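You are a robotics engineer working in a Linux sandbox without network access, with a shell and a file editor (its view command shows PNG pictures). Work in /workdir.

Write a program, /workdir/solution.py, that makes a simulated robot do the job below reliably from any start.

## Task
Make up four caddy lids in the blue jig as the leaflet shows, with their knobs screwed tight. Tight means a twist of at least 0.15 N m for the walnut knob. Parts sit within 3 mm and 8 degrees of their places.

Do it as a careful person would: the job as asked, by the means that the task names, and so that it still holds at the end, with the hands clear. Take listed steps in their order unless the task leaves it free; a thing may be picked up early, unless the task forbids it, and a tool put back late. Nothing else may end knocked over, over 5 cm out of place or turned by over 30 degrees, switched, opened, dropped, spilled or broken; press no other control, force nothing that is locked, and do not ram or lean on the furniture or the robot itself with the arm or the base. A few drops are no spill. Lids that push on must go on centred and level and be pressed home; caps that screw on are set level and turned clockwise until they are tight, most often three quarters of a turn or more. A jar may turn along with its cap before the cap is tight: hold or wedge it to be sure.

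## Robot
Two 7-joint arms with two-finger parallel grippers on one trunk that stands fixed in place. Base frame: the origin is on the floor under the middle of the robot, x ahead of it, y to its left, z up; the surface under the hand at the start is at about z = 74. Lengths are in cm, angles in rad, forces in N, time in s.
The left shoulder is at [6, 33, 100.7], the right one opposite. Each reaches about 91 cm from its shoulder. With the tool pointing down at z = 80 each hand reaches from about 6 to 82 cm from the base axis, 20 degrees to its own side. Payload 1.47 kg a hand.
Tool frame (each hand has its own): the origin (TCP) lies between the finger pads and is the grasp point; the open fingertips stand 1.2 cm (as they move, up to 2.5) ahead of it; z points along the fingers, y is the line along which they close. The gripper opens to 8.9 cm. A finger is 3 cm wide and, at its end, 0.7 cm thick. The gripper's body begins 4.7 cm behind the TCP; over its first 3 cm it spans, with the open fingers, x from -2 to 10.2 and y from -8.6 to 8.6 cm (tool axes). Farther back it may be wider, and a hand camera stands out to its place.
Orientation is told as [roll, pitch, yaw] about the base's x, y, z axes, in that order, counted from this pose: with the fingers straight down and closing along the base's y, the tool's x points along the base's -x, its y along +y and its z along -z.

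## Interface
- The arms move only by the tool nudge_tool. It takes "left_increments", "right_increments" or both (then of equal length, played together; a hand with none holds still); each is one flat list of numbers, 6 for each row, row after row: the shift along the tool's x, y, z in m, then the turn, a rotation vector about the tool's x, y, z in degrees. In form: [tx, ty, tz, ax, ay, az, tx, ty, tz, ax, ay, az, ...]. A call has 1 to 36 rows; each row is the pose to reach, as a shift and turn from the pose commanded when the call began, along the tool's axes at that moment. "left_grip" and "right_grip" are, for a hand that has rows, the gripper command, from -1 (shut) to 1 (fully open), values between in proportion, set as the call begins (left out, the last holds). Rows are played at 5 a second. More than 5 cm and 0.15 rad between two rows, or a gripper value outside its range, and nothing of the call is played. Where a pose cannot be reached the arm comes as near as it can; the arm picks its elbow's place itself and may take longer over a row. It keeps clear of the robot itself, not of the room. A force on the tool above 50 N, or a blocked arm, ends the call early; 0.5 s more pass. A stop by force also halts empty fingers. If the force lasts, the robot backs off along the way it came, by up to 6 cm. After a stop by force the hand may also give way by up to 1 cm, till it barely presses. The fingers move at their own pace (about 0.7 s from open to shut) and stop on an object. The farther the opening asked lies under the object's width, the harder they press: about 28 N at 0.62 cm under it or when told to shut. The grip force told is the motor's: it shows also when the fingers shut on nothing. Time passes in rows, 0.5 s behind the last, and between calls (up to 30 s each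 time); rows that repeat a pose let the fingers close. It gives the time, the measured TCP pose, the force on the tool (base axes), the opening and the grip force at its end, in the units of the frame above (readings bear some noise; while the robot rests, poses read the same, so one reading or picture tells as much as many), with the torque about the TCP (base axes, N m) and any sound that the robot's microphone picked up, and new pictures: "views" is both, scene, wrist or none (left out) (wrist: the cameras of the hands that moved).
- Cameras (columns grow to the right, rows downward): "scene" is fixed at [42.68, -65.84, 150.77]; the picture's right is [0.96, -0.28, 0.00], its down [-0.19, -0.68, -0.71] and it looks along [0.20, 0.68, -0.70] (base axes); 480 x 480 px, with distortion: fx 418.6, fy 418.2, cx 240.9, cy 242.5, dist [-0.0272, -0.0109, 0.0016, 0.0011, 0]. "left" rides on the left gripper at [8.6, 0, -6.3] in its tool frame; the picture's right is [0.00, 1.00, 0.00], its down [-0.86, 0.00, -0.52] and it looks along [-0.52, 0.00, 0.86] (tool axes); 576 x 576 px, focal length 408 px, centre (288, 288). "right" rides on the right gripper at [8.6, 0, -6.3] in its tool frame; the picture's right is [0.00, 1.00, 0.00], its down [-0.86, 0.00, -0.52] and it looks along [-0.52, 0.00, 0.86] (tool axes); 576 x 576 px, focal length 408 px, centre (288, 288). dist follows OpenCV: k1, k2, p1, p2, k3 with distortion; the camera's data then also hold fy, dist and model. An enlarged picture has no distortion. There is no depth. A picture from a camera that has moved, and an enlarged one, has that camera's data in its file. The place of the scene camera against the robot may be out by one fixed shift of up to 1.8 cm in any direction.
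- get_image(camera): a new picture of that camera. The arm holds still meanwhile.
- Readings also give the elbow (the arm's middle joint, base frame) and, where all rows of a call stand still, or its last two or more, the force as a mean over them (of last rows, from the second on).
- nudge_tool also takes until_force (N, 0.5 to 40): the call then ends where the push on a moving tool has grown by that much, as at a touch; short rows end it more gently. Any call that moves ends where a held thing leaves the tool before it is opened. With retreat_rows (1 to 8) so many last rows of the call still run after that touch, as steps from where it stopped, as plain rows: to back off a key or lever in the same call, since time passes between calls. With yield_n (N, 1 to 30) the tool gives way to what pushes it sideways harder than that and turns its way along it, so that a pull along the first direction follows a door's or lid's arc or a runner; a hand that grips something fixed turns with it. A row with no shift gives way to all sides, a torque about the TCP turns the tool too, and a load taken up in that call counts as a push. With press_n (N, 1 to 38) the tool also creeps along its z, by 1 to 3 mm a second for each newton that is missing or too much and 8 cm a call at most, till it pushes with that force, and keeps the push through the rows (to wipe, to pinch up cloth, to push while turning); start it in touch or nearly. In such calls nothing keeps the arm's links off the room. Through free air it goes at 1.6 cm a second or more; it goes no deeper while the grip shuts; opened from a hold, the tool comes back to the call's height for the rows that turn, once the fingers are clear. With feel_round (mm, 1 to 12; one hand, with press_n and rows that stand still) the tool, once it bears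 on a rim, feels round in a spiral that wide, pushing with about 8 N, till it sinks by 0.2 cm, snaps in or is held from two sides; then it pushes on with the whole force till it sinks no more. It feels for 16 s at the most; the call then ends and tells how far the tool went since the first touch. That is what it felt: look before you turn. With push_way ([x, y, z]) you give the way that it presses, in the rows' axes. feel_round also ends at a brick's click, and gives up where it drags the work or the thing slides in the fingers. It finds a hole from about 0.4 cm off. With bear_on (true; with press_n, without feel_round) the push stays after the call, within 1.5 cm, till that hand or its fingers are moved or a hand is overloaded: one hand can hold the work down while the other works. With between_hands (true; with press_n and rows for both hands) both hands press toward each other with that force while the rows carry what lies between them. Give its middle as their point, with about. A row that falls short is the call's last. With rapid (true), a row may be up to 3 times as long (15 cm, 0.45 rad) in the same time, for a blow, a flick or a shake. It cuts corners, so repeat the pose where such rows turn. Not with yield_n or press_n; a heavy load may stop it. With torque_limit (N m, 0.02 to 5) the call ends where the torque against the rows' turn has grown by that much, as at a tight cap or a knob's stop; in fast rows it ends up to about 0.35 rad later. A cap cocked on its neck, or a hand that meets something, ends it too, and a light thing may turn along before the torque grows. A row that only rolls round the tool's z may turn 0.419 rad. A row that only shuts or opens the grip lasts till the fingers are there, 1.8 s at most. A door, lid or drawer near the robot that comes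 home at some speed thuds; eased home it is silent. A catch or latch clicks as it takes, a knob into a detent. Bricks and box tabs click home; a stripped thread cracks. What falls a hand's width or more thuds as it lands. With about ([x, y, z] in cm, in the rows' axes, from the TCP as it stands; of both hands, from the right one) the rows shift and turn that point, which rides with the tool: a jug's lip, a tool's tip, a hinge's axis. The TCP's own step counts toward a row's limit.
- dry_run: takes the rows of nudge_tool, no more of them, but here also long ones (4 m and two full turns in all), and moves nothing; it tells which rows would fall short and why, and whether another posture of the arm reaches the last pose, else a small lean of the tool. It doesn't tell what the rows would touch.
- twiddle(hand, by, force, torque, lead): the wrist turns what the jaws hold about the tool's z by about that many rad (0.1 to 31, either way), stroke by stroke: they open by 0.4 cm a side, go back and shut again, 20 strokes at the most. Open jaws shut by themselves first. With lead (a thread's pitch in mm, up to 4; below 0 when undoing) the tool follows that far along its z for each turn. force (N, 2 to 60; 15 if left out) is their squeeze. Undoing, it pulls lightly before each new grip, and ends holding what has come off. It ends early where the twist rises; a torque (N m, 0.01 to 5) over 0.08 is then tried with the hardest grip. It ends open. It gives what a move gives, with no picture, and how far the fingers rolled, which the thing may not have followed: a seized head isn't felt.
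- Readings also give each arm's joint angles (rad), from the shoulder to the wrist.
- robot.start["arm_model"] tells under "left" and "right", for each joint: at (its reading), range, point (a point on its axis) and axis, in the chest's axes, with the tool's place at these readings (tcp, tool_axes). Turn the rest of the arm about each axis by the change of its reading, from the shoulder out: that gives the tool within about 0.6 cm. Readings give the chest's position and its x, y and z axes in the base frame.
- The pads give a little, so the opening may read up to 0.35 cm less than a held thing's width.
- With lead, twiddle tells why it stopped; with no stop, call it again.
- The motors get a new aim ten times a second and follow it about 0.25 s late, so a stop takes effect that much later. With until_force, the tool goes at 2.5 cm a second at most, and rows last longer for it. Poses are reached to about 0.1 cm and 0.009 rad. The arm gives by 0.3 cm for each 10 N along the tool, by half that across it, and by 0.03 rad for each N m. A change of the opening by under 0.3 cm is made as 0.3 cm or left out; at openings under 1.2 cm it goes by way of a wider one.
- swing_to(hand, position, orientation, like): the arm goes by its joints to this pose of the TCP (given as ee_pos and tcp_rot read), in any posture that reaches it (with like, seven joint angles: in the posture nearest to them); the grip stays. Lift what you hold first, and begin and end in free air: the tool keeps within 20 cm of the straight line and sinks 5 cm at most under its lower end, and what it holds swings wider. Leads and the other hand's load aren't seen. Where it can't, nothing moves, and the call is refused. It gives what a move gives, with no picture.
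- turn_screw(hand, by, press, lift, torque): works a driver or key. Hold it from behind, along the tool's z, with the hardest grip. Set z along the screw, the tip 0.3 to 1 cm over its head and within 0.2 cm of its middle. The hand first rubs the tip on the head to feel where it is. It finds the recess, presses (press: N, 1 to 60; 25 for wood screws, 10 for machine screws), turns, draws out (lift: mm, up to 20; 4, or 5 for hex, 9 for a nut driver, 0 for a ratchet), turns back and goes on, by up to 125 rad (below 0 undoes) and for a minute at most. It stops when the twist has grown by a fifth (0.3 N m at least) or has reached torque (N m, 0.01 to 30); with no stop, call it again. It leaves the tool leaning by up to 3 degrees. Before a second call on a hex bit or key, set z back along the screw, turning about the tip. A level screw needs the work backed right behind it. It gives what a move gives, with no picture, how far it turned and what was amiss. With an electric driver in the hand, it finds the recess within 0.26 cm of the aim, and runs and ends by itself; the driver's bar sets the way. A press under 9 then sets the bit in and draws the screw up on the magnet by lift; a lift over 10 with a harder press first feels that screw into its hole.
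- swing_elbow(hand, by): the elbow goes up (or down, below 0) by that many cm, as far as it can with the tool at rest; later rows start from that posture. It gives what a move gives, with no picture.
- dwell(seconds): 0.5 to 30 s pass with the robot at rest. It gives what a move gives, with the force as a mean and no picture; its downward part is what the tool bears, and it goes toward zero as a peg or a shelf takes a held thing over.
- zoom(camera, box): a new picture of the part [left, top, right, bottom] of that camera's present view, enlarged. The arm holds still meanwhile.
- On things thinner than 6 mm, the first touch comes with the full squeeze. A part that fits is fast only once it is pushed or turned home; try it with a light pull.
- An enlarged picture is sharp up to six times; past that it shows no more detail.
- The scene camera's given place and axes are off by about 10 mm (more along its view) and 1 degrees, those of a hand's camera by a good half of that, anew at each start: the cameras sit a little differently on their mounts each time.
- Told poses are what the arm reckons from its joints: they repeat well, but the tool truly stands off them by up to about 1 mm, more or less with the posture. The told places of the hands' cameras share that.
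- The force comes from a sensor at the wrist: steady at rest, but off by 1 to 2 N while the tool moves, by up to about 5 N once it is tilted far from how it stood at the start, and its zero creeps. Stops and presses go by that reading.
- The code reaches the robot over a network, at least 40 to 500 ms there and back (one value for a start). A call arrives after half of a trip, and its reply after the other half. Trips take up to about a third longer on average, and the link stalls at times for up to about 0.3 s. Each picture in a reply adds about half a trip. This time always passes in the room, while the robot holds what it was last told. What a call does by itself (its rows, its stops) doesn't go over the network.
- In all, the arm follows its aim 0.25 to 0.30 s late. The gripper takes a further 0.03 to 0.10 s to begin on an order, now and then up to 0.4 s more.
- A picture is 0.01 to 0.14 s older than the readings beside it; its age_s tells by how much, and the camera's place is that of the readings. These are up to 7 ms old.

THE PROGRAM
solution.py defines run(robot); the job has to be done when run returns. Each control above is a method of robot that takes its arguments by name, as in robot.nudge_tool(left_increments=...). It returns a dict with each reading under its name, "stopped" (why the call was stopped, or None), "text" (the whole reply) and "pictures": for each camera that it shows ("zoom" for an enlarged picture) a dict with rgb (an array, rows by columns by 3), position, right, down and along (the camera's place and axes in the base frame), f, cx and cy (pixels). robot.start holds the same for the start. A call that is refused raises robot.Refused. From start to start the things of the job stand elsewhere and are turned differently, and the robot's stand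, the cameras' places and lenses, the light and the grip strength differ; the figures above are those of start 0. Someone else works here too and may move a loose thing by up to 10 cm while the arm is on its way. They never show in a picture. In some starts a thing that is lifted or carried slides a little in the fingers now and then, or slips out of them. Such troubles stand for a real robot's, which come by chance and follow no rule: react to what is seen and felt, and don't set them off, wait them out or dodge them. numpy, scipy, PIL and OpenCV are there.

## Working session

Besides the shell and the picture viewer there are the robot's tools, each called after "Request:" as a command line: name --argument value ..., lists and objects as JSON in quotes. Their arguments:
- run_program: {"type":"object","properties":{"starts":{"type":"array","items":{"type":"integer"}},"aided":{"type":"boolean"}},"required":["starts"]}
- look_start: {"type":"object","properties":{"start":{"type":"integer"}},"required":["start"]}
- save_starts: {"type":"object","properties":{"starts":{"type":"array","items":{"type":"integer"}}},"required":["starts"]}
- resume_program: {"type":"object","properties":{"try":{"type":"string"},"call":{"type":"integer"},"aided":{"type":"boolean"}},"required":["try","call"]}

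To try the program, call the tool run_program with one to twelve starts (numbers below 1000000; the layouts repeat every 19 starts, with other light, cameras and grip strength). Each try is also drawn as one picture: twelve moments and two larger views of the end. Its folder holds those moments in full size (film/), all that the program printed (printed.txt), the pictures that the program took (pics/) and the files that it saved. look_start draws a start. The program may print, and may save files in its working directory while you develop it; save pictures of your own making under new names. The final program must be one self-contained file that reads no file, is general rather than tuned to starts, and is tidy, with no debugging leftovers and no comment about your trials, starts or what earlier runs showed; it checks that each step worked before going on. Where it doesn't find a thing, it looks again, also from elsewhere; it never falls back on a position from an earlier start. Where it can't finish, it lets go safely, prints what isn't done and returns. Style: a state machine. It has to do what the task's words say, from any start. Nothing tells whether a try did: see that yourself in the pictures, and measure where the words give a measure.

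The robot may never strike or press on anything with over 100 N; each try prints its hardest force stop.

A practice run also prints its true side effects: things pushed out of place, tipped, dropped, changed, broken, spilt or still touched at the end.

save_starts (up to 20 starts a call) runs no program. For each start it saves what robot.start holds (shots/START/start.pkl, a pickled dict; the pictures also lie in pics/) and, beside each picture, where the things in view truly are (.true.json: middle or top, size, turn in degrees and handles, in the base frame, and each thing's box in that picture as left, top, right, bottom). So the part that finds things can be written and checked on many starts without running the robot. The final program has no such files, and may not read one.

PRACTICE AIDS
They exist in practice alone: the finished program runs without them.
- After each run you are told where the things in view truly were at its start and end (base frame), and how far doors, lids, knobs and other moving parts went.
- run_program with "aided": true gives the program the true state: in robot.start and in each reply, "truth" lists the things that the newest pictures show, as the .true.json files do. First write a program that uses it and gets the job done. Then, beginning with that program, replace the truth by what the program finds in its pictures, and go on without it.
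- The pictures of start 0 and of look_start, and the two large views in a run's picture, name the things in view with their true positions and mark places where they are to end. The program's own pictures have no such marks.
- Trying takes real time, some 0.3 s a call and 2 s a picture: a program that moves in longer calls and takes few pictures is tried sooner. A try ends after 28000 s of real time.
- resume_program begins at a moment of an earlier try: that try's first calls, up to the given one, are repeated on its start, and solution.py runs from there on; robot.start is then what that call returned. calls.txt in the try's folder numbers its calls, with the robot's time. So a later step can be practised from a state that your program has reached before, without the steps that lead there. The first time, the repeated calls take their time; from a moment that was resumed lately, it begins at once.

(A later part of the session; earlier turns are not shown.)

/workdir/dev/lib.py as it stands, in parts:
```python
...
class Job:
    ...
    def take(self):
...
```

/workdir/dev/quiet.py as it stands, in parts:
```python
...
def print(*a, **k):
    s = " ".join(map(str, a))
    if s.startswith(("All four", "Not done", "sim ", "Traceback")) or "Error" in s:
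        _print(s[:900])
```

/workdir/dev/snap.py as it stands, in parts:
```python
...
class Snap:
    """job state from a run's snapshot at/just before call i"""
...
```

```bash
cd /workdir && cat src/70_job.py
```

```text
# ---------------------------------------------------------------- the job

TIGHT = 0.15            # N m
AIMED_TWIST = 0.19      # N m
PATIENCE = 30           # how many tries and setbacks in a row may bring no part into the jig
# Viewpoints: how far the wrist is wound in degrees, how the hand leans, and the camera's distance.
CALIBRATION_VIEWS = ((35, -0.3, 28), (35, 0, 22), (110, 0, 25), (180, 0.35, 26), (250, 0, 25),
                     (145, 0.15, 28), (70, -0.15, 26), (215, 0.2, 24))
CLOSE_VIEWS = ((35, 0.1, 21), (115, 0.1, 21), (180, 0.5, 21), (245, 0.1, 21))
WIDE_VIEWS = ((30, 0.15, 36), (75, 0.15, 30))


class Job:
    """The state machine. Each state is a method that returns the next state, or None at the end."""

    def __init__(self, robot):
        self.robot = robot
        self.arms = [Arm(robot, side) for side in ("right", "left")]
        self.bench = self.planner = self.plan = None
        self.busy = None            # the arm that is over the table
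        self.held = None            # the held part's pose in the tool's frame
        self.seat = None            # where the held part is to come to rest
        self.leads = []             # points that call for a close look
        self.inspected = []         # points that have had one since a part was last lost
        self.twists = {}            # by pocket, the twist that its knob was seen to bear
        self.idle_twist = 0.0       # what the wrist reads with the fingers open
        self.fruitless = self.searches = self.attempts = 0

    def run(self):
        state = self.locate_jig
        while state is not None:
            try:
                state = state()
            except (Setback, self.robot.Refused) as setback:
                print(f"{state.__name__}: {setback}")
                self.fruitless += 1
                if state == self.finish:
                    break
                state = self.recover if self.planner and self.fruitless < PATIENCE + 4 else self.finish
        self.report()

    # -------- moves

    def travel(self, arm, goal, height=84.0, opening=None, step=4.0):
        """Takes the hand to the goal, by way of an easier posture if the arm cannot follow from its present one."""
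        def route():
            if self.planner is None:
                return arm.path(arm.aim, goal, step)
            return self.planner.route(arm, goal, height, step, arm.opening if opening is None else opening)

        poses = route()
        if not arm.can_play(poses):
            self.move(arm, arm.path(arm.aim, self.high_over(arm, arm.aim), step))
            arm.swing_to(self.high_over(arm, goal))
            poses = route()
            if not arm.can_play(poses):
                raise Setback(f"the {arm.side} hand cannot get there")
        self.move(arm, poses, opening)

    def high_over(self, arm, pose):
        high = arm.drawn_in(pose.at_height(max(pose.pos[2], 97)), 8)
        return self.planner.kept_clear(arm, high) if self.planner else high

    @staticmethod
    def move(arm, poses, opening=None):
        stopped = arm.play(poses, opening)
        if stopped:
            raise Setback(f"the {arm.side} hand did not arrive: {stopped}")

    @staticmethod
    def lower(arm, goal, force, step):
        """Goes straight to the goal until a touch. Returns how far short of it the hand stopped."""
        arm.go(goal, step, until_force=force)
        return np.linalg.norm(arm.pose.pos - goal.pos)

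    def park(self, arm):
        place = np.array([36, arm.sign * 50, 100.0])
        self.travel(arm, Pose.tool(place, arm.bearing(place) + arm.sign * 0.7), height=92.0)

    def call_in(self, arm):
        """Gives the room over the table to this arm."""
        if self.busy is not arm:
            for other in self.arms:
                if other is not arm and self.busy in (other, None):
                    self.park(other)
            self.busy = arm

    def handiest(self, point):
        return min(self.arms, key=lambda arm: np.linalg.norm(point - arm.shoulder) - 5 * (arm is self.busy))

    def view_of(self, arm, point, swing, pitch, distance):
        """A picture of a point from one of the viewpoints."""
        hand = Pose.tool((0, 0, 0), arm.bearing(point) + arm.sign * np.radians(swing), pitch)
        camera = hand @ LOOK
        hand = hand.shifted(point - distance * camera.rot[:, 2] - camera.pos)
        self.call_in(arm)
        self.travel(arm, self.planner.kept_clear(arm, hand) if self.planner else arm.drawn_in(hand), opening=OPEN)
        return arm.look()

    def note(self, arm, view):
        """Takes in what a picture shows of the table. Returns the loose parts in it."""
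        self.bench.hide_stacks(view, arm.jig)
        shown = [part for kind in KINDS[min(self.bench.stacks):] for part in self.bench.note_parts(view, kind)]
        self.bench.note_table(view)
        self.bench.loose = [part for part in self.bench.loose if self.bench.tall_gap(part.pose.pos) > 0]
        return [part for part in shown if part in self.bench.loose]

    def lose_track(self, point):
        """A part has been left somewhere about this point."""
        self.leads, self.inspected, self.searches = [np.r_[point[:2], TABLE + 1.5]], [], 0

    def follow(self, clues):
        self.leads += [clue for clue in clues if any(arm.slack(Pose.tool(clue, 0, 0.8)) > -10 for arm in self.arms)
                       and all(np.linalg.norm((clue - point)[:2]) > 5 for point in self.inspected + self.leads)]

    def count_in(self, pocket):
        self.bench.stacks[pocket] += 1
        self.fruitless = self.searches = 0
        self.inspected = []
        self.leads = [] if self.bench.due else [self.bench.jig.pos]

    def height_over_seat(self):
        return (self.plan.arm.pose @ self.held).pos[2] - self.seat.pos[2]

    def confirm_hold(self):
        if not self.plan.arm.pressing:
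            raise Setback(f"the {self.plan.part.kind.name} is not in the {self.plan.arm.side} hand")

    # -------- states: finding things

    def locate_jig(self):
        yaws = np.radians(np.arange(-90, 90, 6))
        jig, match = max((find_jig(View(picture), yaws) for picture in self.robot.start["pictures"].values()),
                         key=itemgetter(1))
        for arm, ahead, aside in product(self.arms, (55, 70), (0, 25)):
            if match < 0.6:
                view = self.view_of(arm, np.array([ahead, arm.sign * aside, TABLE]), 35, 0.15, 45)
                jig, match = find_jig(view, yaws)
        if match < 0.6:
            raise Setback("the jig is nowhere to be seen")
        self.bench = Bench(jig)
        return self.calibrate

    def calibrate(self):
        """Finds how one hand's camera sits from views of the jig, then surveys that hand's side of the table."""
        arm = next(arm for arm in self.arms if arm.jig is None)
        views, sightings = [], []
        for viewpoint in CALIBRATION_VIEWS:
            if len(sightings) < 5:
                views.append(self.view_of(arm, self.bench.jig.pos, *viewpoint))
                sighted = sight_jig(views[-1], self.bench.jig)
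                if sighted:
                    sightings.append((views[-1].told, sighted))
        if len(sightings) < 4:
            raise Setback(f"the {arm.side} camera does not make out the jig")
        arm.mount, arm.jig = calibrate(sightings, self.bench.jig)
        self.bench.jig = arm.jig
        for view in views:
            view.camera = view.told.nudged(arm.mount)
        arm.bench = table_colour(views, arm.jig)
        for view in views:
            view.bench = arm.bench
            self.bench.note_table(view)
        for aside in (10, 34):
            self.note(arm, self.view_of(arm, arm.jig.pos + (0, arm.sign * aside, 0), 30, 0.15, 44))
        if any(arm.jig is None for arm in self.arms):
            return self.calibrate
        self.planner = Planner(self.bench, self.arms)
        return self.choose

    def lookouts(self):
        """Where to search from: round the last close look and the parts that are due, then all over the table."""
        points = self.inspected[:1] + [part.pose.pos for part in self.bench.parts(self.bench.due) if not self.bench.missing()]
        points += [self.bench.jig.pos + (ahead, aside, 0) for aside in (-42, -20, 0, 20, 42) for ahead in (-8, 10)]
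        return [(point, *viewpoint) for viewpoint in WIDE_VIEWS for point in points]

    def choose(self):
        self.plan = None
        if self.fruitless >= PATIENCE:
            return self.finish
        if self.leads:
            return self.inspect
        if self.bench.due is None:
            return self.finish
        can_search = self.searches < len(self.lookouts())
        if can_search and self.bench.missing():
            return self.search
        self.plan = self.planner.next_plan(self.busy)
        if self.plan:
            return self.approach
        return self.search if can_search else self.finish

    def search(self):
        """Looks over a stretch of the table, from a new place each time."""
        point, *viewpoint = self.lookouts()[self.searches]
        self.searches += 1
        arm = self.handiest(point)
        view = self.view_of(arm, point, *viewpoint)
        clues = find_clues([view], [self.bench.evidence(view)], self.bench.due)
        self.note(arm, view)
        if self.bench.missing():
            self.follow(clues[:2])
        return self.choose

    def inspect(self):
        """Looks at one point from all round, for a part that may lie there in any attitude."""
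        point = self.leads.pop(0)
        self.inspected.append(point)
        arm, kind = self.handiest(point), self.bench.due
        viewpoints = CLOSE_VIEWS if arm.swing(arm.aim) < np.radians(140) else CLOSE_VIEWS[::-1]
        views = [self.view_of(arm, point, *viewpoint) for viewpoint in viewpoints]
        evidence = [self.bench.evidence(view) for view in views] if kind else []
        clues = find_clues(views, evidence, kind)[:3] if kind else []
        found = [find_astray(views, evidence, kind, clue) for clue in clues if np.linalg.norm((clue - point)[:2]) < 7]
        pose, merit = max(found, key=itemgetter(1), default=(None, 0))
        if merit > 0.6:
            self.admit(arm, kind, pose)
        else:
            self.bench.recount(views)
        for view in views:
            self.note(arm, view)
        if self.bench.missing():
            self.follow(clues)
        else:
            self.leads = self.leads if self.bench.due is None else []
        return self.choose

    def admit(self, arm, kind, pose):
        """Takes on the books a part that a close look has turned up."""
        pocket = next((pocket for pocket in self.bench.open_pockets(kind)
                       if sits(kind, pose, seat_of(arm.jig, pocket, kind))), None)
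        if pocket is not None and (kind is not KNOB or pocket in self.twists):
            self.count_in(pocket)
        elif pose.tilt < (0.06 if kind.square else 0.2) and abs(pose.pos[2] - TABLE) < 0.25:
            self.bench.loose.append(Part(kind, Pose.level(pose.pos, pose.yaw).at_height(TABLE)))
        else:
            self.bench.loose.append(Part(kind, pose, astray=True, pocket=pocket))

    # -------- states: taking a part

    def approach(self):
        """Looks at the part from close by, and goes on only if it lies as planned."""
        plan = self.plan
        arm, part, before = plan.arm, plan.part, plan.part.pose
        self.fruitless += 1
        self.call_in(arm)
        self.travel(arm, plan.take.backed(LOOK_BACK), opening=plan.opening)
        if part.astray:
            return self.take
        if part not in self.note(arm, arm.look()):
            if part in self.bench.loose:
                self.bench.loose.remove(part)
            if self.bench.missing():
                self.lose_track(before.pos)
            return self.choose
        spin = wrap(part.pose.yaw - before.yaw, QUARTER) if part.kind.square else 0
        shift = part.pose.pos - before.pos
        plan.take = plan.take.spun(spin, before.pos).shifted(shift * (1, 1, 0))
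        crowding = self.planner.crowding(plan.take, hand_points(plan.opening), self.bench.boxes(part))
        if abs(spin) > 0.15 or np.linalg.norm(shift * (1, 1, 8)) > 2 or crowding + self.planner.strain(arm, plan.take) == np.inf:
            return self.choose
        return self.take

    def take(self):
        plan = self.plan
        arm, part, kind = plan.arm, plan.part, plan.part.kind
        self.bench.loose.remove(part)
        self.move(arm, arm.path(arm.aim, plan.take.backed(3.5), 1.5))
        if self.lower(arm, plan.take, 7, 0.45) > 0.4:
            raise Setback(f"the fingers met something on their way down to the {kind.name}")
        arm.grip(max(0, plan.width - kind.squeeze))
        self.confirm_hold()
        self.attempts = 0
        if part.pocket is not None:
            self.seat = Pose(part.pose.pos)
            return self.start_thread
        self.held = in_hand(part.pose, arm.pose if part.astray else plan.take)
        return self.carry

    def carry(self):
        plan = self.plan
        arm, kind = plan.arm, plan.part.kind
        hover = plan.put.shifted(UP * 6) if plan.pocket is None else plan.put.backed(kind.hover)
        load = np.concatenate([hand_points(arm.opening), self.held @ kind.shape.corners])
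        height = self.bench.clear_height() + max(-(load @ pose.rot[2]).min()
                                                 for pose in [arm.aim] + arm.path(arm.aim, hover, 50))
        if arm.aim.pos[2] < height:
            arm.go(arm.aim.at_height(height), 1.2)
        self.confirm_hold()
        self.travel(arm, hover, height, step=3.0)
        self.confirm_hold()
        return self.put_down if plan.pocket is None else self.align

    def see_held(self):
        """Brings the held part's pose up to date. Returns the picture without the part, and whether it was made out."""
        arm, kind = self.plan.arm, self.plan.part.kind
        view = arm.look()
        pose, support = find_held(view, kind, arm.pose @ self.held)
        if support > 0.4:
            self.held = arm.pose.inverse() @ pose
        view.blank(arm.pose @ self.held @ (kind.shape.corners * 1.06 - UP * 0.1))
        return view, support > 0.4

    def put_down(self):
        """Lowers the part to the table, with the hand's lean suited to how the part lies in the fingers by now."""
        plan = self.plan
        arm, kind = plan.arm, plan.part.kind
        spot = plan.put @ self.held @ kind.middle
        self.see_held()
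        hand = hand_points(plan.opening)
        for _, rest in self.planner.rests(kind, self.held, plan.opening):
            put = Pose.level([*spot[:2], TABLE], plan.put.yaw) @ rest
            if self.planner.strain(arm, put) + self.planner.crowding(put, hand, self.bench.boxes()) < np.inf:
                plan.put = put
                break
        self.move(arm, arm.path(arm.aim, plan.put.shifted(UP * 6), 2.0))
        if self.lower(arm, plan.put.shifted(UP * 1.0), 5, 0.5) > 1.2:
            self.bench.bare &= ~GRID.round(spot, 2.5)
            raise Setback("the place on the table is taken")
        self.lower(arm, plan.put.shifted(-UP * min(0.5, (plan.put @ hand)[:, 2].min() - TABLE - 0.1)), 4, 0.15)
        self.let_go()
        self.lose_track(spot)
        return self.choose

    def let_go(self):
        """Opens the fingers and draws the hand back."""
        arm = self.busy
        arm.grip(arm.opening + 1.2)
        self.held = None
        clear = arm.aim.shifted(UP * 2.5)
        arm.play(arm.path(arm.aim, clear, 1.0) + arm.path(clear, clear.backed(LOOK_BACK - 2.5), 2.5))

    # -------- states: putting it in

    def align(self):
        """Finds the held part and its seat in one picture, so that the camera's errors cancel."""
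        plan = self.plan
        arm, kind = plan.arm, plan.part.kind
        view, made_out = self.see_held()
        if not made_out or abs(arm.opening - kind.width) > 0.25:
            raise Setback(f"the {kind.name} does not lie properly in the fingers")
        seat, yaw = self.see_seat(view), (arm.pose @ self.held).yaw
        self.seat = Pose.level(seat.pos, yaw + (wrap(seat.yaw - yaw, QUARTER) if kind.square else 0))
        goal = self.seat @ self.held.inverse()
        if (room(goal.shifted(UP * 0.15) @ hand_points(plan.opening), self.bench.boxes()) <= 0
                or not arm.reaches(goal, 0.3) or (kind is KNOB and (plan.put.inverse() @ goal).tilt > 0.1)):
            raise Setback(f"the {kind.name} has slid too far in the fingers")
        return self.insert

    def see_seat(self, view):
        plan = self.plan
        arm, kind = plan.arm, plan.part.kind
        expected = seat_of(arm.jig, plan.pocket, kind)
        self.bench.hide_stacks(view, arm.jig, but=plan.pocket)
        if kind is CORE:
            jig, support = fit([view], JIG, arm.jig, (0.2, 0.2, 0.04, 0.001, 0.001, 0.005))
            seat = seat_of(jig, plan.pocket, kind)
        else:
            under = KINDS[KINDS.index(kind) - 1]
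            pose, support = find_seated(view, under, seat_of(arm.jig, plan.pocket, under), 0.2)
            seat = pose.shifted(UP * (kind.seat - under.seat))
        return seat if support > 0.4 and apart(seat, expected) < 0.35 else expected

    def insert(self):
        """Lowers the part until it bears, and feels for the way in if it stands too high."""
        arm, kind = self.plan.arm, self.plan.part.kind
        goal = self.seat @ self.held.inverse()
        if self.lower(arm, goal.shifted(UP * (kind.lead_in + 0.6)), 8, 0.5) < 0.3:
            self.lower(arm, goal.shifted(-UP * 0.5), 3 if kind is KNOB else 6, 0.15)
        for _ in range(2):
            if 0.25 < self.height_over_seat() < kind.lead_in + 0.3 and kind is not KNOB and arm.pressing:
                arm.feel_round(8)
        self.confirm_hold()
        if not -0.35 < self.height_over_seat() < (0.45 if kind is KNOB else 0.3):
            return self.retry
        return self.start_thread if kind is KNOB else self.release

    def retry(self):
        self.attempts += 1
        if self.attempts > 2:
            raise Setback(f"the {self.plan.part.kind.name} does not go in")
        return self.carry

    def release(self):
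        """Lets go, and confirms in a picture that the part lies where it belongs."""
        arm, kind = self.plan.arm, self.plan.part.kind
        self.let_go()
        pose, support = find_seated(arm.look(), kind, self.seat, 0.6)
        if support < 0.45 or not sits(kind, pose, self.seat):
            raise Setback(f"the {kind.name} does not sit in its place")
        self.count_in(self.plan.pocket)
        return self.choose

    # -------- states: screwing a knob on

    def stroke(self, angle, **options):
        """Turns the hand about the knob's axis; a negative angle screws on, and then the hand sinks with the knob."""
        arm = self.plan.arm
        count = int(np.ceil(abs(angle) / (0.4 if arm.aim.tilt > np.pi - 0.008 else 0.14)))
        return arm.play([arm.aim.spun(part, self.seat.pos).shifted(UP * PITCH * min(part, 0) / (2 * np.pi))
                         for part in np.linspace(0, angle, count + 1)[1:]], **options)

    def new_grip(self):
        """Lets go of the knob, winds the wrist back and takes the knob again."""
        arm = self.plan.arm
        arm.grip(KNOB.width + 1.2)
        self.stroke(self.planner.scope(arm, arm.aim, self.seat.pos, 1))
        self.idle_twist = (self.idle_twist + self.twist()) / 2
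        arm.grip(0)
        self.confirm_hold()

    def twist(self):
        """The wrist's torque about the knob's axis, in N m."""
        arm = self.plan.arm
        return arm.read("moment")[2] + np.cross((arm.pose.pos - self.seat.pos) / 100, arm.read("force"))[2]

    def start_thread(self):
        """Turns the knob on, then lifts a little: if the thread has caught, the lid comes along."""
        plan = self.plan
        arm = plan.arm
        arm.go(arm.aim.shifted(-UP * 0.07))
        self.stroke(-self.planner.scope(arm, arm.aim, self.seat.pos, -1), torque_limit=0.1)
        bearing, height = arm.aim, arm.pose.pos[2]
        arm.go(bearing.at_height(height + 0.55), 0.15)
        view = arm.look()
        view.blank(Pose(self.seat.pos + UP * 0.3) @ (KNOB.shape.corners * 1.25))
        caught = find_rise(view, seat_of(arm.jig, plan.pocket, TOP)) > (arm.pose.pos[2] - height) / 2
        arm.go(bearing, 0.15)
        self.confirm_hold()
        if caught:
            self.held = None
            arm.grip(KNOB.width + 1.2)
            arm.go(grasp(KNOB, self.seat, arm.aim.yaw, plan.pitch))
            return self.screw
        self.stroke(self.planner.scope(arm, arm.aim, self.seat.pos, 1))
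        self.held = self.held or in_hand(self.seat, arm.pose)
        return self.retry

    def screw(self):
        """Strokes until the twist rises."""
        arm, turned = self.plan.arm, 0.0
        while turned < 2 * np.pi * (THREAD / PITCH + 3):
            self.new_grip()
            scope = self.planner.scope(arm, arm.aim, self.seat.pos, -1)
            if scope < 0.3:
                break
            if self.stroke(-scope, torque_limit=0.1):
                return self.tighten
            turned += scope
        raise Setback("the knob does not come tight")

    def tighten(self):
        """Turns on in small steps until the knob bears the aimed twist, or the fingers can give no more."""
        arm, twists, borne = self.plan.arm, [0.0, 0.0], [0.0]
        while max(borne) < AIMED_TWIST and len(borne) - np.argmax(borne) < 12:
            if self.planner.scope(arm, arm.aim, self.seat.pos, -1) < 0.2:
                self.new_grip()
            self.stroke(-0.12)
            twists.append(self.twist() - self.idle_twist)
            borne.append(np.mean(twists[-3:]))
        if max(borne) < 0.1:
            self.attempts += 1
            if self.attempts > 5:
                raise Setback("the knob does not come tight")
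            return self.screw
        self.twists[self.plan.pocket] = max(borne)
        self.seat = seat_of(arm.jig, self.plan.pocket, KNOB).shifted(-UP * THREAD)
        return self.release

    # -------- states: setbacks and the end

    def recover(self):
        """Frees the hand after a setback, and has the place of the mishap looked at."""
        plan, arm = self.plan, self.busy
        if plan:
            self.planner.failed += [(plan.arm, plan.take), (plan.arm, plan.put)]
        if self.held and arm.pressing:
            _, put = self.planner.set_down(arm, plan.part.kind, self.held, plan.opening, arm.aim)
            if put is None:
                return self.finish
            self.plan = replace(plan, put=put, pocket=None)
            return self.carry
        if plan and self.bench.missing():
            self.lose_track(arm.pose @ (2 * UP))
        self.plan = None
        if arm.aim.pos[2] < 86:
            self.let_go()
        self.held = None
        return self.choose

    def finish(self):
        """Puts down what a hand may still hold, and clears the table."""
        arm = self.busy
        if arm and arm.pressing:
            if self.held:
                self.lower(arm, arm.aim.at_height(TABLE), 5, 0.5)
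            self.let_go()
        for arm in self.arms:
            if self.busy in (arm, None):
                self.park(arm)

    def report(self):
        stacks = self.bench.stacks if self.bench else [0] * len(JIG.POCKETS)
        undone = [f"{kind.name} of lid {pocket + 1}" for pocket, count in enumerate(stacks) for kind in KINDS[count:]]
        undone += [f"tightening of lid {pocket + 1}" for pocket, twist in self.twists.items() if twist < TIGHT]
        print("Not done: " + ", ".join(undone) if undone else "All four lids are made up and tight.")
        for pocket, twist in sorted(self.twists.items()):
            print(f"The knob of lid {pocket + 1} bore {twist:.3f} N m.")


def run(robot):
    Job(robot).run()
```

```bash
cd /workdir && cat dev/wrap.py dev/inject.py dev/quiet.py dev/snap.py dev/rec.sh dev/pic.py dev/calls.py dev/t_relay.py
```

```text
# ---- development wrapper
import pickle as _pickle, time as _time, traceback as _tb, os as _os


class _Log:
    def __init__(self, robot):
        self._r, self.start, self.Refused, self.log = robot, robot.start, robot.Refused, []
        self.t = 0

    def __getattr__(self, name):
        def call(**k):
            try:
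                r = getattr(self._r, name)(**k)
            except self.Refused as e:
                self.log.append((name, k, str(e))); raise
            self.t = r.get("time_s", self.t)
            q = dict(r)
            if r.get("pictures"):
                q["pictures"] = {c: dict(p, rgb=cv2.imencode(".png", p["rgb"])[1]) for c, p in r["pictures"].items()}
            self.log.append((name, k, q))
            return r
        return call


_STATES = ("locate_jig calibrate choose search inspect approach take carry put_down align insert retry release "
           "start_thread screw tighten recover finish").split()
_BEFORE = {}
_snaps = {}


def _snap(job):
    d = {k: v for k, v in job.__dict__.items() if k not in _STATES and k != "robot"}
    keep = [(a, a.robot, a.reply) for a in job.arms]
    for a in job.arms:
        a.robot, a.reply = None, {k: v for k, v in a.reply.items() if k != "pictures"}
    import zlib
    try:
        memo = {}
        def enc(o):
            if isinstance(o, Kind): return ("@kind", o.name)
            if type(o) in (Pose, Part, Plan, Arm, Bench, Planner):
                if id(o) in memo: return ("@ref", id(o))
                memo[id(o)] = 1
                return ("@obj", type(o).__name__, id(o), {k: enc(v) for k, v in o.__dict__.items()})
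            if isinstance(o, list): return [enc(v) for v in o]
            if isinstance(o, tuple): return ("@tuple", [enc(v) for v in o])
            if isinstance(o, dict): return {k: enc(v) for k, v in o.items()}
            if isinstance(o, np.ndarray) and o.size > 10000 and o.dtype != bool: return o.astype(np.float16)
            return o
        return zlib.compress(_pickle.dumps(enc(d)), 1)
    finally:
        for a, r, q in keep:
            a.robot, a.reply = r, q


def _unsnap(job, blob, robot):
    import zlib
    memo, G = {}, globals()
    def dec(o):
        if isinstance(o, tuple):
            if o[0] == "@kind": return next(k for k in KINDS if k.name == o[1])
            if o[0] == "@ref": return memo[o[1]]
            if o[0] == "@tuple": return tuple(dec(v) for v in o[1])
            x = memo[o[2]] = object.__new__(G[o[1]])
            x.__dict__.update({k: dec(v) for k, v in o[3].items()})
            return x
        if isinstance(o, list): return [dec(v) for v in o]
        if isinstance(o, dict): return {k: dec(v) for k, v in o.items()}
        if isinstance(o, np.ndarray) and o.dtype == np.float16: return o.astype(np.float32)
        return o
    job.__dict__.update(dec(_pickle.loads(zlib.decompress(blob))))
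    for a in job.arms:
        a.robot = robot


def _trace(job, robot, out):
    np.set_printoptions(suppress=True, linewidth=200, precision=2)
    def say(*a):
        out(" ".join(str(x) for x in a))
    job.say = say
    def info(name):
        p = job.plan
        a = p.arm if p else job.busy
        if name == "calibrate": return f"{a.mount[:3]} {np.degrees(a.mount[3:])} {job.bench.jig.pos} {[len(job.bench.parts(k)) for k in KINDS]}"
        if name == "choose" and p: return f"{p.part.kind.name}{' ASTRAY' * p.part.astray} {p.part.pose.pos} {a.side} cost {p.cost:.1f} pitch {np.degrees(p.pitch):.0f} swing {np.degrees(a.swing(p.take)):.0f}>{np.degrees(a.swing(p.put)):.0f} pocket {p.pocket}"
        if name in ("search", "inspect"): return f"{job.bench.stacks} {[len(job.bench.parts(k)) for k in KINDS]} leads {np.array(job.leads).round(1).tolist()}"
        if name == "approach": return f"{p.part.pose.pos}"
        if name == "take": return f"w {a.opening} f {a.read('grip_force')} held {job.held.pos if job.held else None}"
        if name == "align" and job.held and job.seat: return f"w {a.opening} seat {job.seat.pos - seat_of(a.jig, p.pocket, p.part.kind).pos}"
        if name == "insert" and job.held: return f"h {job.height_over_seat():.2f} off {((a.pose @ job.held).pos - job.seat.pos)[:2]} F {a.read('force')}"
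        if name == "tighten": return f"{ {k: round(float(v), 3) for k, v in job.twists.items()} }"
        return ""
    def hook(name):
        f = getattr(Job, name)
        def g():
            n0, t0 = len(robot.log), _time.process_time()
            if name in ("choose", "recover", "inspect"):
                _snaps[n0, name] = _snap(job)
            try:
                if name in _BEFORE:
                    _BEFORE[name](job)
                return f(job)
            except Setback as e:
                say("   !!", name, e); raise
            finally:
                try:
                    x = info(name)
                except Exception as e:
                    x = repr(e)
                dt = _time.process_time() - t0
                if x or name != "choose":
                    say(f"{robot.t:6.0f} #{n0}-{len(robot.log)} {name}", x, f"cpu {dt:.0f}" if dt > 5 else "")
        g.__name__ = name
        setattr(job, name, g)
    for name in _STATES:
        if hasattr(Job, name):
            hook(name)
    G = globals()
    for name in ("find_held", "find_seated"):
        def w(view, kind, e, *a, _f=G.setdefault("_o" + name, G[name]), _n=name):
            p, s = _f(view, kind, e, *a)
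            o = e.inverse() @ p
            say("          ", _n, kind.name, o.pos, np.degrees(turn_vector(o.rot)), f"{s:.2f}")
            return p, s
        G[name] = w
    def w(*a, _f=G.setdefault("_ofind_astray", G["find_astray"])):
        p, s = _f(*a)
        say("           find_astray at", a[3], "->", p.pos, f"tilt {np.degrees(p.tilt):.0f} merit {s:.2f}")
        return p, s
    G["find_astray"] = w
    def w(*a, _f=G.setdefault("_ofind_rise", G["find_rise"])):
        r = _f(*a)
        say("           find_rise", np.round(r, 2))
        return r
    G["find_rise"] = w


def _setup(job, robot):
    pass


def run(robot):
    robot = _Log(robot)
    f = open("trace.txt", "w")
    t = _time.time()
    try:
        job = _make(robot)
        _STATES.append("say")
        _trace(job, robot, lambda s: (f.write(s + "\n"), f.flush()))
        _setup(job, robot)
        job.run()
    except Exception:
        print(_tb.format_exc()[-900:])
    finally:
        _pickle.dump((robot.start, robot.log), open("log.pkl", "wb"))
        _pickle.dump(_snaps, open("snaps.pkl", "wb"))
        print(f"sim {robot.t:.0f} s, real {_time.time() - t:.0f} s, {len(robot.log)} calls, {_os.getcwd()[-20:]}")


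def _make(robot):
    return Job(robot)


def _setup(job, robot, quota=2, nasty=0.6):
    rng = np.random.default_rng(int(robot.start["pictures"]["scene"]["rgb"].sum()) + 1)
    done = {k.name: 0 for k in KINDS}
    def drop(job):
        plan = job.plan
        arm, kind = plan.arm, plan.part.kind
        if plan.pocket is None or done[kind.name] >= quota or rng.random() < 0.3:
            return
        done[kind.name] += 1
        hover = plan.put.backed(kind.hover)
        height = job.bench.clear_height() - (job.held @ kind.shape.corners @ arm.aim.rot[2]).min()
        arm.go(arm.aim.at_height(max(height, arm.aim.pos[2])), 1.2)
        poses = job.planner.route(arm, hover, height, 3.0, arm.opening)
        if not arm.can_play(poses):
            return
        k = max(1, int(len(poses) * rng.uniform(0.1, 1.0)))
        mode = "plain"
        if rng.random() < nasty:
            arm.play(poses[:k])
            goal = Pose.tool(arm.aim.pos + UP * 1.5, arm.bearing(arm.aim.pos) + np.pi, rng.uniform(0.7, 1.15))
            ps = arm.path(arm.aim, goal, 3)
            if arm.can_play(ps) and min(job.bench.tall_gap(p @ hand_points(8)) for p in ps) > 2:
                arm.play(ps); mode = "nasty"
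            arm.play([arm.aim] * 2, arm.opening + 1.5)
        else:
            if k > 2: arm.play(poses[:k - 2])
            arm.play(poses[max(0, k - 2):k + 1], arm.opening + 1.5)
        job.say("   INJECT", mode, kind.name, arm.pose.pos)
        raise Setback("injected drop")
    _BEFORE["carry"] = drop
    old = Job.report
    def report():
        import io, contextlib
        old(job)
    def say_truth(job):
        r = next((r for n, k, r in robot.log[::-1] if n == "get_image"), None)
        if r and r.get("truth") and job.bench and job.bench.due and job.inspected and robot.log[-1][0] == "get_image" and getattr(job, "_n", 0) != len(robot.log):
            job._n = len(robot.log)
            for t in r["truth"]:
                if job.bench.due.name in t["name"].split()[-1] and np.linalg.norm(np.array(t["centre"][:2]) - job.inspected[-1][:2]) < 8:
                    job.say("           truth", t["centre"], "tilt", t.get("tilt"))
    _BEFORE["choose"] = say_truth


_print = print
def print(*a, **k):
    s = " ".join(map(str, a))
    if s.startswith(("All four", "Not done", "sim ", "Traceback")) or "Error" in s:
        _print(s[:900])
from lib import *
import pickle,time,sys
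_pickle=pickle
np.set_printoptions(suppress=True,linewidth=200,precision=2)
_w=open('/workdir/dev/wrap.py').read()
exec(_w[_w.index('def _unsnap'):_w.index('def _trace')])
from replay import draw,save,benchmap
class Snap:
    """job state from a run's snapshot at/just before call i"""
    Refused=KeyError
    cache={}
    def __init__(s,run,i,name=None):
        if run not in s.cache:
            s.cache.clear()
            s.cache[run]=pickle.load(open(f'/workdir/runs/{run}/log.pkl','rb')),pickle.load(open(f'/workdir/runs/{run}/snaps.pkl','rb'))
        (s.start,s.log),s.snaps=s.cache[run]
        s.key=[k for k in s.snaps if k[0]<=i and name in(None,k[1])][-1]
        s.job=Job(s);_unsnap(s.job,s.snaps[s.key],s);s.i=s.key[0]
        s.arms={a.side:a for a in s.job.arms};s.bench=s.job.bench
        def view_of(arm,*a,**k):
            v=s.view(s.i);s.job.busy=s.arm;return v
        s.job.view_of=view_of
    def get_image(s,camera):
        r=s.log[s.i-1][2];return dict(r,pictures={c:dict(p,rgb=cv2.imdecode(p['rgb'],1)) for c,p in r['pictures'].items()})
    def view(s,i=None):
        i=s.i if i is None else i
        while s.log[i][0]!='get_image': i+=1
        s.i=i+1;s.arm=arm=s.arms[s.log[i][1]['camera']]
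        j=i-1
        while j>=0 and (s.log[j][0] in('get_image','dry_run') or isinstance(s.log[j][2],str)): j-=1
        arm.reply=s.log[j][2] if j>=0 else s.start;arm.aim=arm.pose
        return arm.look()
#!/bin/bash
# recovery episodes of a run, condensed
grep -E "INJECT|!!|find_astray|truth|ASTRAY|pocket None|search|inspect" runs/$1/trace.txt | grep -v "injected drop" | sed -E 's/ +/ /g; s/the (left|right) hand did not arrive: //; s/; the commanded pose.*//; s/find_astray at \[[^]]*\] ->/   fit/; s/leads.*\[\]//' | cut -c1-${2:-120}
import pickle,sys,numpy as np,cv2
# pic.py run:idx run:idx ... -> tmp/a.png
ims=[];L={}
for a in sys.argv[1:]:
    r,ii=a.split(':')
    L[r]=L.get(r) or pickle.load(open(f'/workdir/runs/{r}/log.pkl','rb'))[1]
    for i in map(int,ii.split(',')):
        while L[r][i][0]!='get_image': i+=1
        p=list(L[r][i][2]['pictures'].values())[0];im=cv2.imdecode(p['rgb'],1)[...,::-1]
        im=np.ascontiguousarray((255*(im/255)**.75).astype(np.uint8));cv2.putText(im,f'{r} {i}',(5,20),0,.6,(0,255,255),2);ims.append(im)
n=min(3,len(ims));ims+=[ims[0]*0]*(-len(ims)%n)
cv2.imwrite('/workdir/tmp/a.png',np.vstack([np.hstack(ims[i:i+n]) for i in range(0,len(ims),n)]))
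import pickle,sys,numpy as np
st,log=pickle.load(open(f'/workdir/runs/{sys.argv[1]}/log.pkl','rb'))
for i in range(int(sys.argv[2]),min(len(log),int(sys.argv[3]))):
    n,k,r=log[i]
    if isinstance(r,str): print(i,n,'REFUSED',r[:200]);continue
    s='left' if any('left' in str(a) for a in (*k,k.get('hand'),k.get('camera'))) else 'right'
    if n=='dry_run': print(i,n,r['text'][:int(sys.argv[4]) if len(sys.argv)>4 else 60].replace('\n',' '));continue
    if n=='get_image': print(i,n);continue
    rows=np.reshape(k.get(s+'_increments',[0]*6),(-1,6));l=rows[-1]*[100,100,100,1,1,1]
    print(i,round(r['time_s']),s[0],n[:5],len(rows),l.round(1).tolist(),{a[:9]:np.round(b,2).tolist() for a,b in k.items() if 'incr' not in a and a not in('hand','like','push_way','position','orientation')},r[s+'_ee_pos'],round(np.degrees(r[s+'_tcp_rot'][2])),'F',r[s+'_force'],'M',r[s+'_moment'][2],'w',r[s+'_width'],r[s+'_grip_force'],(r['stopped'] or '')[:int(sys.argv[4]) if len(sys.argv)>4 else 70])
from snap import *
def show(s,part):
    t=time.time();p=s.job.planner.relay(part)
    if p is None: print('  None');return
    h=in_hand(part.pose,p.take);pit=lambda q:np.degrees(np.arctan2(q.rot[2,0],-q.rot[2,2]))
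    print(f'  {part.kind.name} tilt {np.degrees(part.pose.tilt):.0f} {p.arm.side} cost {p.cost:.1f} take pitch {pit(p.take):.0f} swing {np.degrees(p.arm.swing(p.take)):.0f} w {p.width} put pitch {pit(p.put):.0f} swing {np.degrees(p.arm.swing(p.put)):.0f} at {p.put.pos} tilt {np.degrees((p.put@h).tilt):.0f} drop {(p.put@h@part.kind.shape.corners)[:,2].min()-74:.2f} {time.time()-t:.1f}s')
def lying(kind,xy,tilt,head):
    p=Pose((0,0,0),turn(UP*head)@turn([0,np.radians(tilt),0]));m=p@kind.middle
    return Part(kind,p.shifted([xy[0]-m[0],xy[1]-m[1],74-(p@kind.shape.corners)[:,2].min()]),astray=True)
s=Snap('012_start23',348,'choose');s.bench.loose=[p for p in s.bench.loose if p.pose.pos[1]>0 or p.pose.pos[1]<-20]
for kind,tilts in ((TOP,(180,90)),(CORE,(131,90)),(KNOB,(180,90))):
    for tilt in tilts:
        for head in (0.3,1.9,3.5,5):
            part=lying(kind,(60,-18),tilt,head);s.bench.loose.append(part);show(s,part);s.bench.loose.remove(part)
```

```bash
cd /workdir && tail -40 runs/013_start16/trace.txt | cut -c1-200; cat runs/013_start16/printed.txt | tail -10 | cut -c1-300
```

```text
   924 #665-668 carry  
   924 #668-668 recover  
   925 #668-671 carry  
   925 #671-671 recover  
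   926 #671-674 carry  
   926 #674-674 recover  
   928 #674-677 carry  
   928 #677-677 recover  
   929 #677-680 carry  
   929 #680-680 recover  
   930 #680-683 carry  
   930 #683-683 recover  
   931 #683-686 carry  
   931 #686-686 recover  
   932 #686-689 carry  
   932 #689-689 recover  
   933 #689-692 carry  
   933 #692-692 recover  
   934 #692-695 carry  
   934 #695-695 recover  
   935 #695-698 carry  
   935 #698-698 recover  
   936 #698-701 carry  
   936 #701-701 recover  
   937 #701-704 carry  
   937 #704-704 recover  
   938 #704-707 carry  
   938 #707-707 recover  
   939 #707-710 carry  
   939 #710-710 recover  
   940 #710-713 carry  
   940 #713-713 recover  
   942 #713-716 carry  
   942 #716-716 recover  
   943 #716-719 carry  
   943 #719-719 recover  
   944 #719-722 carry  
   944 #722-722 recover  
   945 #722-725 carry  
   963 #725-731 finish  
Not done: top of lid 1, knob of lid 1, top of lid 2, knob of lid 2, top of lid 3, knob of lid 3, top of lid 4, knob of lid 4
sim 963 s, real 1186 s, 731 calls, dir/runs/013_start16
```

```bash
cd /workdir && grep -n -A28 "#624-636" runs/013_start16/trace.txt | cut -c1-200; python dev/calls.py 013_start16 636 668 200 | cut -c1-330
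```

```text
281:   888 #624-636 inspect [2, 2, 2, 2] [0, 0, 4, 4] leads [] cpu 9
282-           truth [68.0, 17.5, 75.4] tilt 167
283-   888 #636-636 choose top ASTRAY [67.96 17.55 75.97] right cost 15.8 pitch 0 swing 191>312 pocket None 
284-   908 #636-640 approach [67.96 17.55 75.97] 
285-   913 #640-643 take w 5.63 f 28.1 held [ 0.46 -0.03  3.38] 
286-   917 #643-647 carry  
287-   917 #647-647 recover  
288-   918 #647-650 carry  
289-   918 #650-650 recover  
290-   919 #650-653 carry  
291-   919 #653-653 recover  
292-   920 #653-656 carry  
293-   920 #656-656 recover  
294-   921 #656-659 carry  
295-   921 #659-659 recover  
296-   922 #659-662 carry  
297-   922 #662-662 recover  
298-   923 #662-665 carry  
299-   923 #665-665 recover  
300-   924 #665-668 carry  
301-   924 #668-668 recover  
302-   925 #668-671 carry  
303-   925 #671-671 recover  
304-   926 #671-674 carry  
305-   926 #674-674 recover  
306-   928 #674-677 carry  
307-   928 #677-677 recover  
308-   929 #677-680 carry  
309-   929 #680-680 recover  
636 dry_run every row is in reach
637 903 l nudge 13 [13.3, 39.9, -11.4, 2.6, -5.3, -51.9] {} [36.11, 49.99, 99.92] 70 F [0.1, -0.5, 0.0] M -0.01 w 8.9 0.1 
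638 dry_run every row is in reach
639 908 r nudge 19 [51.8, 43.6, 18.6, -48.5, 39.8, 68.7] {'right_gri': 0.62} [58.67, 13.82, 81.2] -135 F [-0.3, -1.5, 0.9] M 0.22 w 7.2 0.1 
640 910 r nudge 3 [0.0, 0.0, 4.5, -0.0, 0.0, 0.0] {} [62.19, 15.23, 78.93] -135 F [-0.2, -1.5, 0.9] M 0.22 w 7.2 0.0 
641 912 r nudge 8 [0.0, 0.0, 3.5, -0.0, 0.0, 0.0] {'until_for': 7} [65.09, 16.26, 77.05] -135 F [-0.3, -1.7, 0.7] M 0.26 w 7.2 0.0 
642 913 r nudge 2 [0.0, 0.0, 0.0, 0.0, 0.0, 0.0] {'right_gri': -0.01} [65.12, 16.27, 77.35] -134 F [-0.3, -2.5, 3.9] M 0.21 w 5.63 28.1 
643 916 r nudge 8 [7.5, 1.7, -4.7, 0.0, 0.0, 0.0] {} [65.05, 16.28, 86.11] -135 F [-0.2, -1.1, 0.5] M 0.19 w 5.63 28.0 
644 dry_run right hand would fall short: row 2, 3, 4, 5, 6, 7, 8, 9, 10, 11, 12, 13, 14, 15, 16, 17, 18, 19, 20, 21 (row 2: the arm is stretched; short by 0.4 cm and 0.052 rad; another posture of the arm reaches 
645 917 r nudge 4 [9.0, 2.0, -5.6, 0.0, 0.0, 0.0] {} [65.1, 16.21, 96.89] -135 F [0.0, -1.8, 0.9] M 0.27 w 5.63 27.6 
646 swing_to REFUSED it found no way there; nothing moved
647 dry_run right hand would fall short: row 5, 6, 7, 8, 9, 10, 11, 12, 13, 14, 15, 16, 17, 18, 19, 20, 21, 22, 23, 24, 25, 26 (row 5: joint 7 at its end (1 is at the shoulder); short by 1.1 cm and 0.14 rad; anot
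648 918 r nudge 1 [0.0, 0.0, -0.0, 0.0, 0.0, 0.0] {} [65.08, 16.25, 96.89] -135 F [0.0, -1.4, 0.8] M 0.23 w 5.63 27.8 
649 swing_to REFUSED it found no way there; nothing moved
650 dry_run right hand would fall short: row 2, 3, 4, 5, 6, 7, 8, 9, 10, 11, 12, 13, 14, 15, 16, 17, 18, 19, 20, 21 (row 2: the arm is stretched; short by 1.4 cm and 0.157 rad; another posture of the arm reaches 
651 919 r nudge 1 [0.0, 0.0, -0.0, 0.0, 0.0, 0.0] {} [65.08, 16.25, 96.89] -135 F [-0.1, -1.6, 0.7] M 0.26 w 5.63 27.2 
652 swing_to REFUSED it found no way there; nothing moved
653 dry_run right hand would fall short: row 5, 6, 7, 8, 9, 10, 11, 12, 13, 14, 15, 16, 17, 18, 19, 20, 21, 22, 23, 24, 25, 26 (row 5: joint 7 at its end (1 is at the shoulder); short by 1.1 cm and 0.14 rad; anot
654 920 r nudge 1 [0.0, 0.0, -0.0, 0.0, 0.0, 0.0] {} [65.04, 16.34, 96.9] -135 F [0.1, -1.5, 0.5] M 0.25 w 5.63 28.5 
655 swing_to REFUSED it found no way there; nothing moved
656 dry_run right hand would fall short: row 5, 6, 7, 8, 9, 10, 11, 12, 13, 14, 15, 16, 17, 18, 19, 20, 21, 22, 23 (row 5: joint 7 at its end (1 is at the shoulder); short by 1.2 cm and 0.122 rad; another posture
657 921 r nudge 1 [0.0, 0.0, -0.0, 0.0, 0.0, 0.0] {} [65.01, 16.32, 96.98] -135 F [-0.2, -1.4, 0.8] M 0.23 w 5.63 28.1 
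658 swing_to REFUSED it found no way there; nothing moved
659 dry_run right hand would fall short: row 2, 3, 4, 5, 6, 7, 8, 9, 10, 11, 12, 13, 14, 15, 16, 17, 18, 19, 20 (row 2: the arm is stretched; short by 1.5 cm and 0.14 rad; another posture of the arm reaches the l
660 922 r nudge 1 [0.0, 0.0, -0.0, 0.0, 0.0, 0.0] {} [65.0, 16.33, 96.98] -135 F [0.0, -1.3, 0.8] M 0.23 w 5.63 28.0 
661 swing_to REFUSED it found no way there; nothing moved
662 dry_run right hand would fall short: row 6, 7, 8, 9, 10, 11, 12, 13, 14, 15, 16, 17, 18, 19, 20, 21, 22, 23 (row 6: joint 7 at its end (1 is at the shoulder); short by 1.7 cm and 0.122 rad; another posture of
663 923 r nudge 1 [0.0, 0.0, -0.0, 0.0, 0.0, 0.0] {} [65.0, 16.33, 96.98] -135 F [0.0, -1.5, 0.6] M 0.25 w 5.63 27.6 
664 swing_to REFUSED it found no way there; nothing moved
665 dry_run right hand would fall short: row 2, 3, 4, 5, 6, 7, 8, 9, 10, 11, 12, 13, 14, 15, 16, 17, 18 (row 2: the arm is stretched; short by 1.5 cm and 0.122 rad; another posture of the arm reaches the last pos
666 924 r nudge 1 [0.0, 0.0, -0.0, 0.0, 0.0, 0.0] {} [65.0, 16.33, 96.98] -135 F [-0.1, -1.4, 0.9] M 0.23 w 5.63 27.9 
667 swing_to REFUSED it found no way there; nothing moved
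```

```bash
cd /workdir && cat dev/kin.py; cat > tmp/q.py <<'E'
from snap import *
s=Snap('013_start16',647,'recover')
for i in (638,644,647,650): print(i,s.log[i][2]['text'][:900])
for i in (639,643,645): print(i,s.log[i][2]['right_joint angles'],s.log[i][2]['right_elbow'])
print(s.log[646][1])
print(s.start['arm_model']['right'])
p=s.job.plan;print(p.put.pos,p.put.rot,p.take.pos,p.take.rot)
for i in (644,647):
    r=np.reshape(s.log[i][1]['right_increments'],(-1,6));print(r*[100,100,100,1,1,1])
E
OMP_NUM_THREADS=1 PYTHONPATH=dev:$PYTHONPATH python tmp/q.py 2>&1 | cut -c1-1200 | head -90
```

```text
import pickle,numpy as np
np.set_printoptions(precision=2,suppress=True,linewidth=200)
for i in range(19):
    s=pickle.load(open(f'../shots/{i}/start.pkl','rb'))
    print(i,*[(np.array(s[h+'_ee_pos']),np.array(s[h+'_tcp_rot'])[2].round(2).item(),np.array(s['arm_model'][h]['at'])) for h in ['left','right']][:2] and [x for h in ['left','right'] for x in (np.array(s[h+'_ee_pos']).round(0),np.array(s['arm_model'][h]['at']).round(1))])
638 every row is in reach
644 right hand would fall short: row 2, 3, 4, 5, 6, 7, 8, 9, 10, 11, 12, 13, 14, 15, 16, 17, 18, 19, 20, 21 (row 2: the arm is stretched; short by 0.4 cm and 0.052 rad; another posture of the arm reaches the last pose)
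647 right hand would fall short: row 5, 6, 7, 8, 9, 10, 11, 12, 13, 14, 15, 16, 17, 18, 19, 20, 21, 22, 23, 24, 25, 26 (row 5: joint 7 at its end (1 is at the shoulder); short by 1.1 cm and 0.14 rad; another posture of the arm reaches the last pose)
650 right hand would fall short: row 2, 3, 4, 5, 6, 7, 8, 9, 10, 11, 12, 13, 14, 15, 16, 17, 18, 19, 20, 21 (row 2: the arm is stretched; short by 1.4 cm and 0.157 rad; another posture of the arm reaches the last pose)
639 [1.567, 1.166, -0.915, 1.48, 2.707, -0.002, -1.906] [10.2, -4.79, 109.29]
643 [1.157, 1.089, -0.475, 1.08, 2.328, -0.262, -1.923] [19.5, -8.2, 110.2]
645 [0.895, 0.942, 0.003, 0.88, 2.222, -0.559, -2.241] [22.7, -12.09, 113.69]
{'hand': 'right', 'position': [47.933467445525636, 2.3478073552342504, 97.0], 'orientation': [0.0, -0.8377580409572787, 1.545715719040502], 'like': [0.7003867845482931, 0.2541846491039499, 0.0, 1.69814864588731, 0.0, 1.1892593585985334, 2.2962637190975848]}
{'at': [0.4311, 0.1316, 0.24801, 1.83504, -0.03543, 1.17914, -2.45079], 'range': [[-3.05433, 3.05433], [-2.02458, 2.05949], [-3.05433, 3.05433], [-0.05236, 3.15905], [-3.05433, 3.05433], [-1.65806, 3.10669], [-3.05433, 3.05433]], 'point': [[6.0, -33.0, 0.0], [6.0, -33.0, 0.0], [9.49, -31.39, 29.05], [13.54, -28.11, 28.38], [40.4, -6.28, 22.47], [40.4, -6.28, 22.47], [46.26, -1.44, 12.77]], 'axis': [[0.0, 0.0, 1.0], [-0.4179, 0.9085, 0.0], [0.1192, 0.0548, 0.9914], [-0.6262, 0.779, 0.0322], [0.7127, 0.5886, -0.3816], [-0.637, 0.7709, -0.0005], [0.0005, -0.0003, -1.0]], 'slides': [False, False, False, False, False, False, False], 'tcp': [46.27, -1.45, -2.21], 'tool_axes': [[-1.0, 0.0002, -0.0005], [0.0002, 1.0, -0.0003], [0.0005, -0.0003, -1.0]]}
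[47.93  2.35 79.21] [[-0.02 -1.    0.02]
 [-0.67  0.03  0.74]
 [-0.74  0.   -0.67]] [65.13 16.29 77.24] [[ 0.39  0.47  0.79]
 [ 0.39 -0.86  0.32]
 [ 0.83  0.19 -0.52]]
[[ -0.55   0.18  -0.82  -3.85  -5.81   3.09]
 [ -1.11   0.36  -1.64  -7.45 -11.56   6.56]
 [ -1.66   0.54  -2.46 -10.79 -17.24  10.4 ]
 [ -2.21   0.71  -3.28 -13.86 -22.81  14.61]
 [ -2.77   0.89  -4.1  -16.63 -28.25  19.17]
 [ -3.32   1.07  -4.92 -19.11 -33.55  24.08]
 [ -3.87   1.25  -5.74 -21.26 -38.66  29.32]
 [ -4.42   1.43  -6.56 -23.09 -43.56  34.89]
 [ -4.98   1.61  -7.38 -24.56 -48.23  40.77]
 [ -5.53   1.79  -8.2  -25.68 -52.62  46.96]
 [ -6.08   1.96  -9.02 -26.41 -56.72  53.43]
 [ -6.64   2.14  -9.84 -26.74 -60.48  60.17]
 [ -7.19   2.32 -10.66 -26.65 -63.86  67.16]
 [ -7.74   2.5  -11.48 -26.13 -66.83  74.37]
 [ -8.3    2.68 -12.3  -25.15 -69.34  81.79]
 [ -8.85   2.86 -13.12 -23.7  -71.35  89.38]
 [ -9.4    3.03 -13.94 -21.76 -72.82  97.09]
 [ -9.96   3.21 -14.76 -19.32 -73.69 104.89]
 [-10.51   3.39 -15.58 -16.36 -73.91 112.73]
 [-11.06   3.57 -16.4  -12.88 -73.44 120.55]
 [-11.62   3.75 -17.23  -8.87 -72.22 128.27]
 [-12.17   3.93 -18.05  -4.32 -70.22 135.82]
 [-13.01   3.74 -17.52  -4.32 -70.22 135.82]]
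[[  -0.87    0.18   -0.5     5.38   -3.1    -3.27]
 [  -1.75    0.37   -1.     10.5    -6.21   -6.92]
 [  -2.62    0.55   -1.5    15.36   -9.31  -10.92]
 [  -3.49    0.73   -2.01   19.94  -12.38  -15.26]
 [  -4.37    0.92   -2.51   24.21  -15.39  -19.95]
 [  -5.24    1.1    -3.01   28.16  -18.33  -24.96]
 [  -6.11    1.28   -3.51   31.77  -21.16  -30.28]
 [  -6.99    1.47   -4.01   35.01  -23.87  -35.89]
 [  -7.86    1.65   -4.51   37.88  -26.43  -41.79]
 [  -8.73    1.83   -5.02   40.34  -28.81  -47.96]
 [  -9.6     2.02   -5.52   42.39  -31.    -54.37]
 [ -10.48    2.2    -6.02   43.98  -32.95  -61.  ]
 [ -11.35    2.38   -6.52   45.12  -34.65  -67.84]
 [ -12.22    2.57   -7.02   45.77  -36.06  -74.85]
 [ -13.1     2.75   -7.52   45.93  -37.15  -81.99]
 [ -13.97    2.94   -8.02   45.55  -37.89  -89.25]
 [ -14.84    3.12   -8.53   44.65  -38.24  -96.56]
 [ -15.72    3.3    -9.03   43.18  -38.19 -103.9 ]
 [ -16.59    3.49   -9.53   41.15  -37.69 -111.21]
 [ -17.46    3.67  -10.03   38.55  -36.71 -118.43]
 [ -18.34    3.85  -10.53   35.36  -35.22 -125.5 ]
 [ -19.21    4.04  -11.03   31.6   -33.2  -132.35]
 [ -20.08    4.22  -11.54   27.26  -30.63 -138.9 ]
 [ -20.96    4.4   -12.04   22.37  -27.48 -145.08]
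 [ -21.83    4.59  -12.54   16.96  -23.74 -150.81]
 [ -22.67    4.39  -12.01   16.96  -23.74 -150.81]]
```

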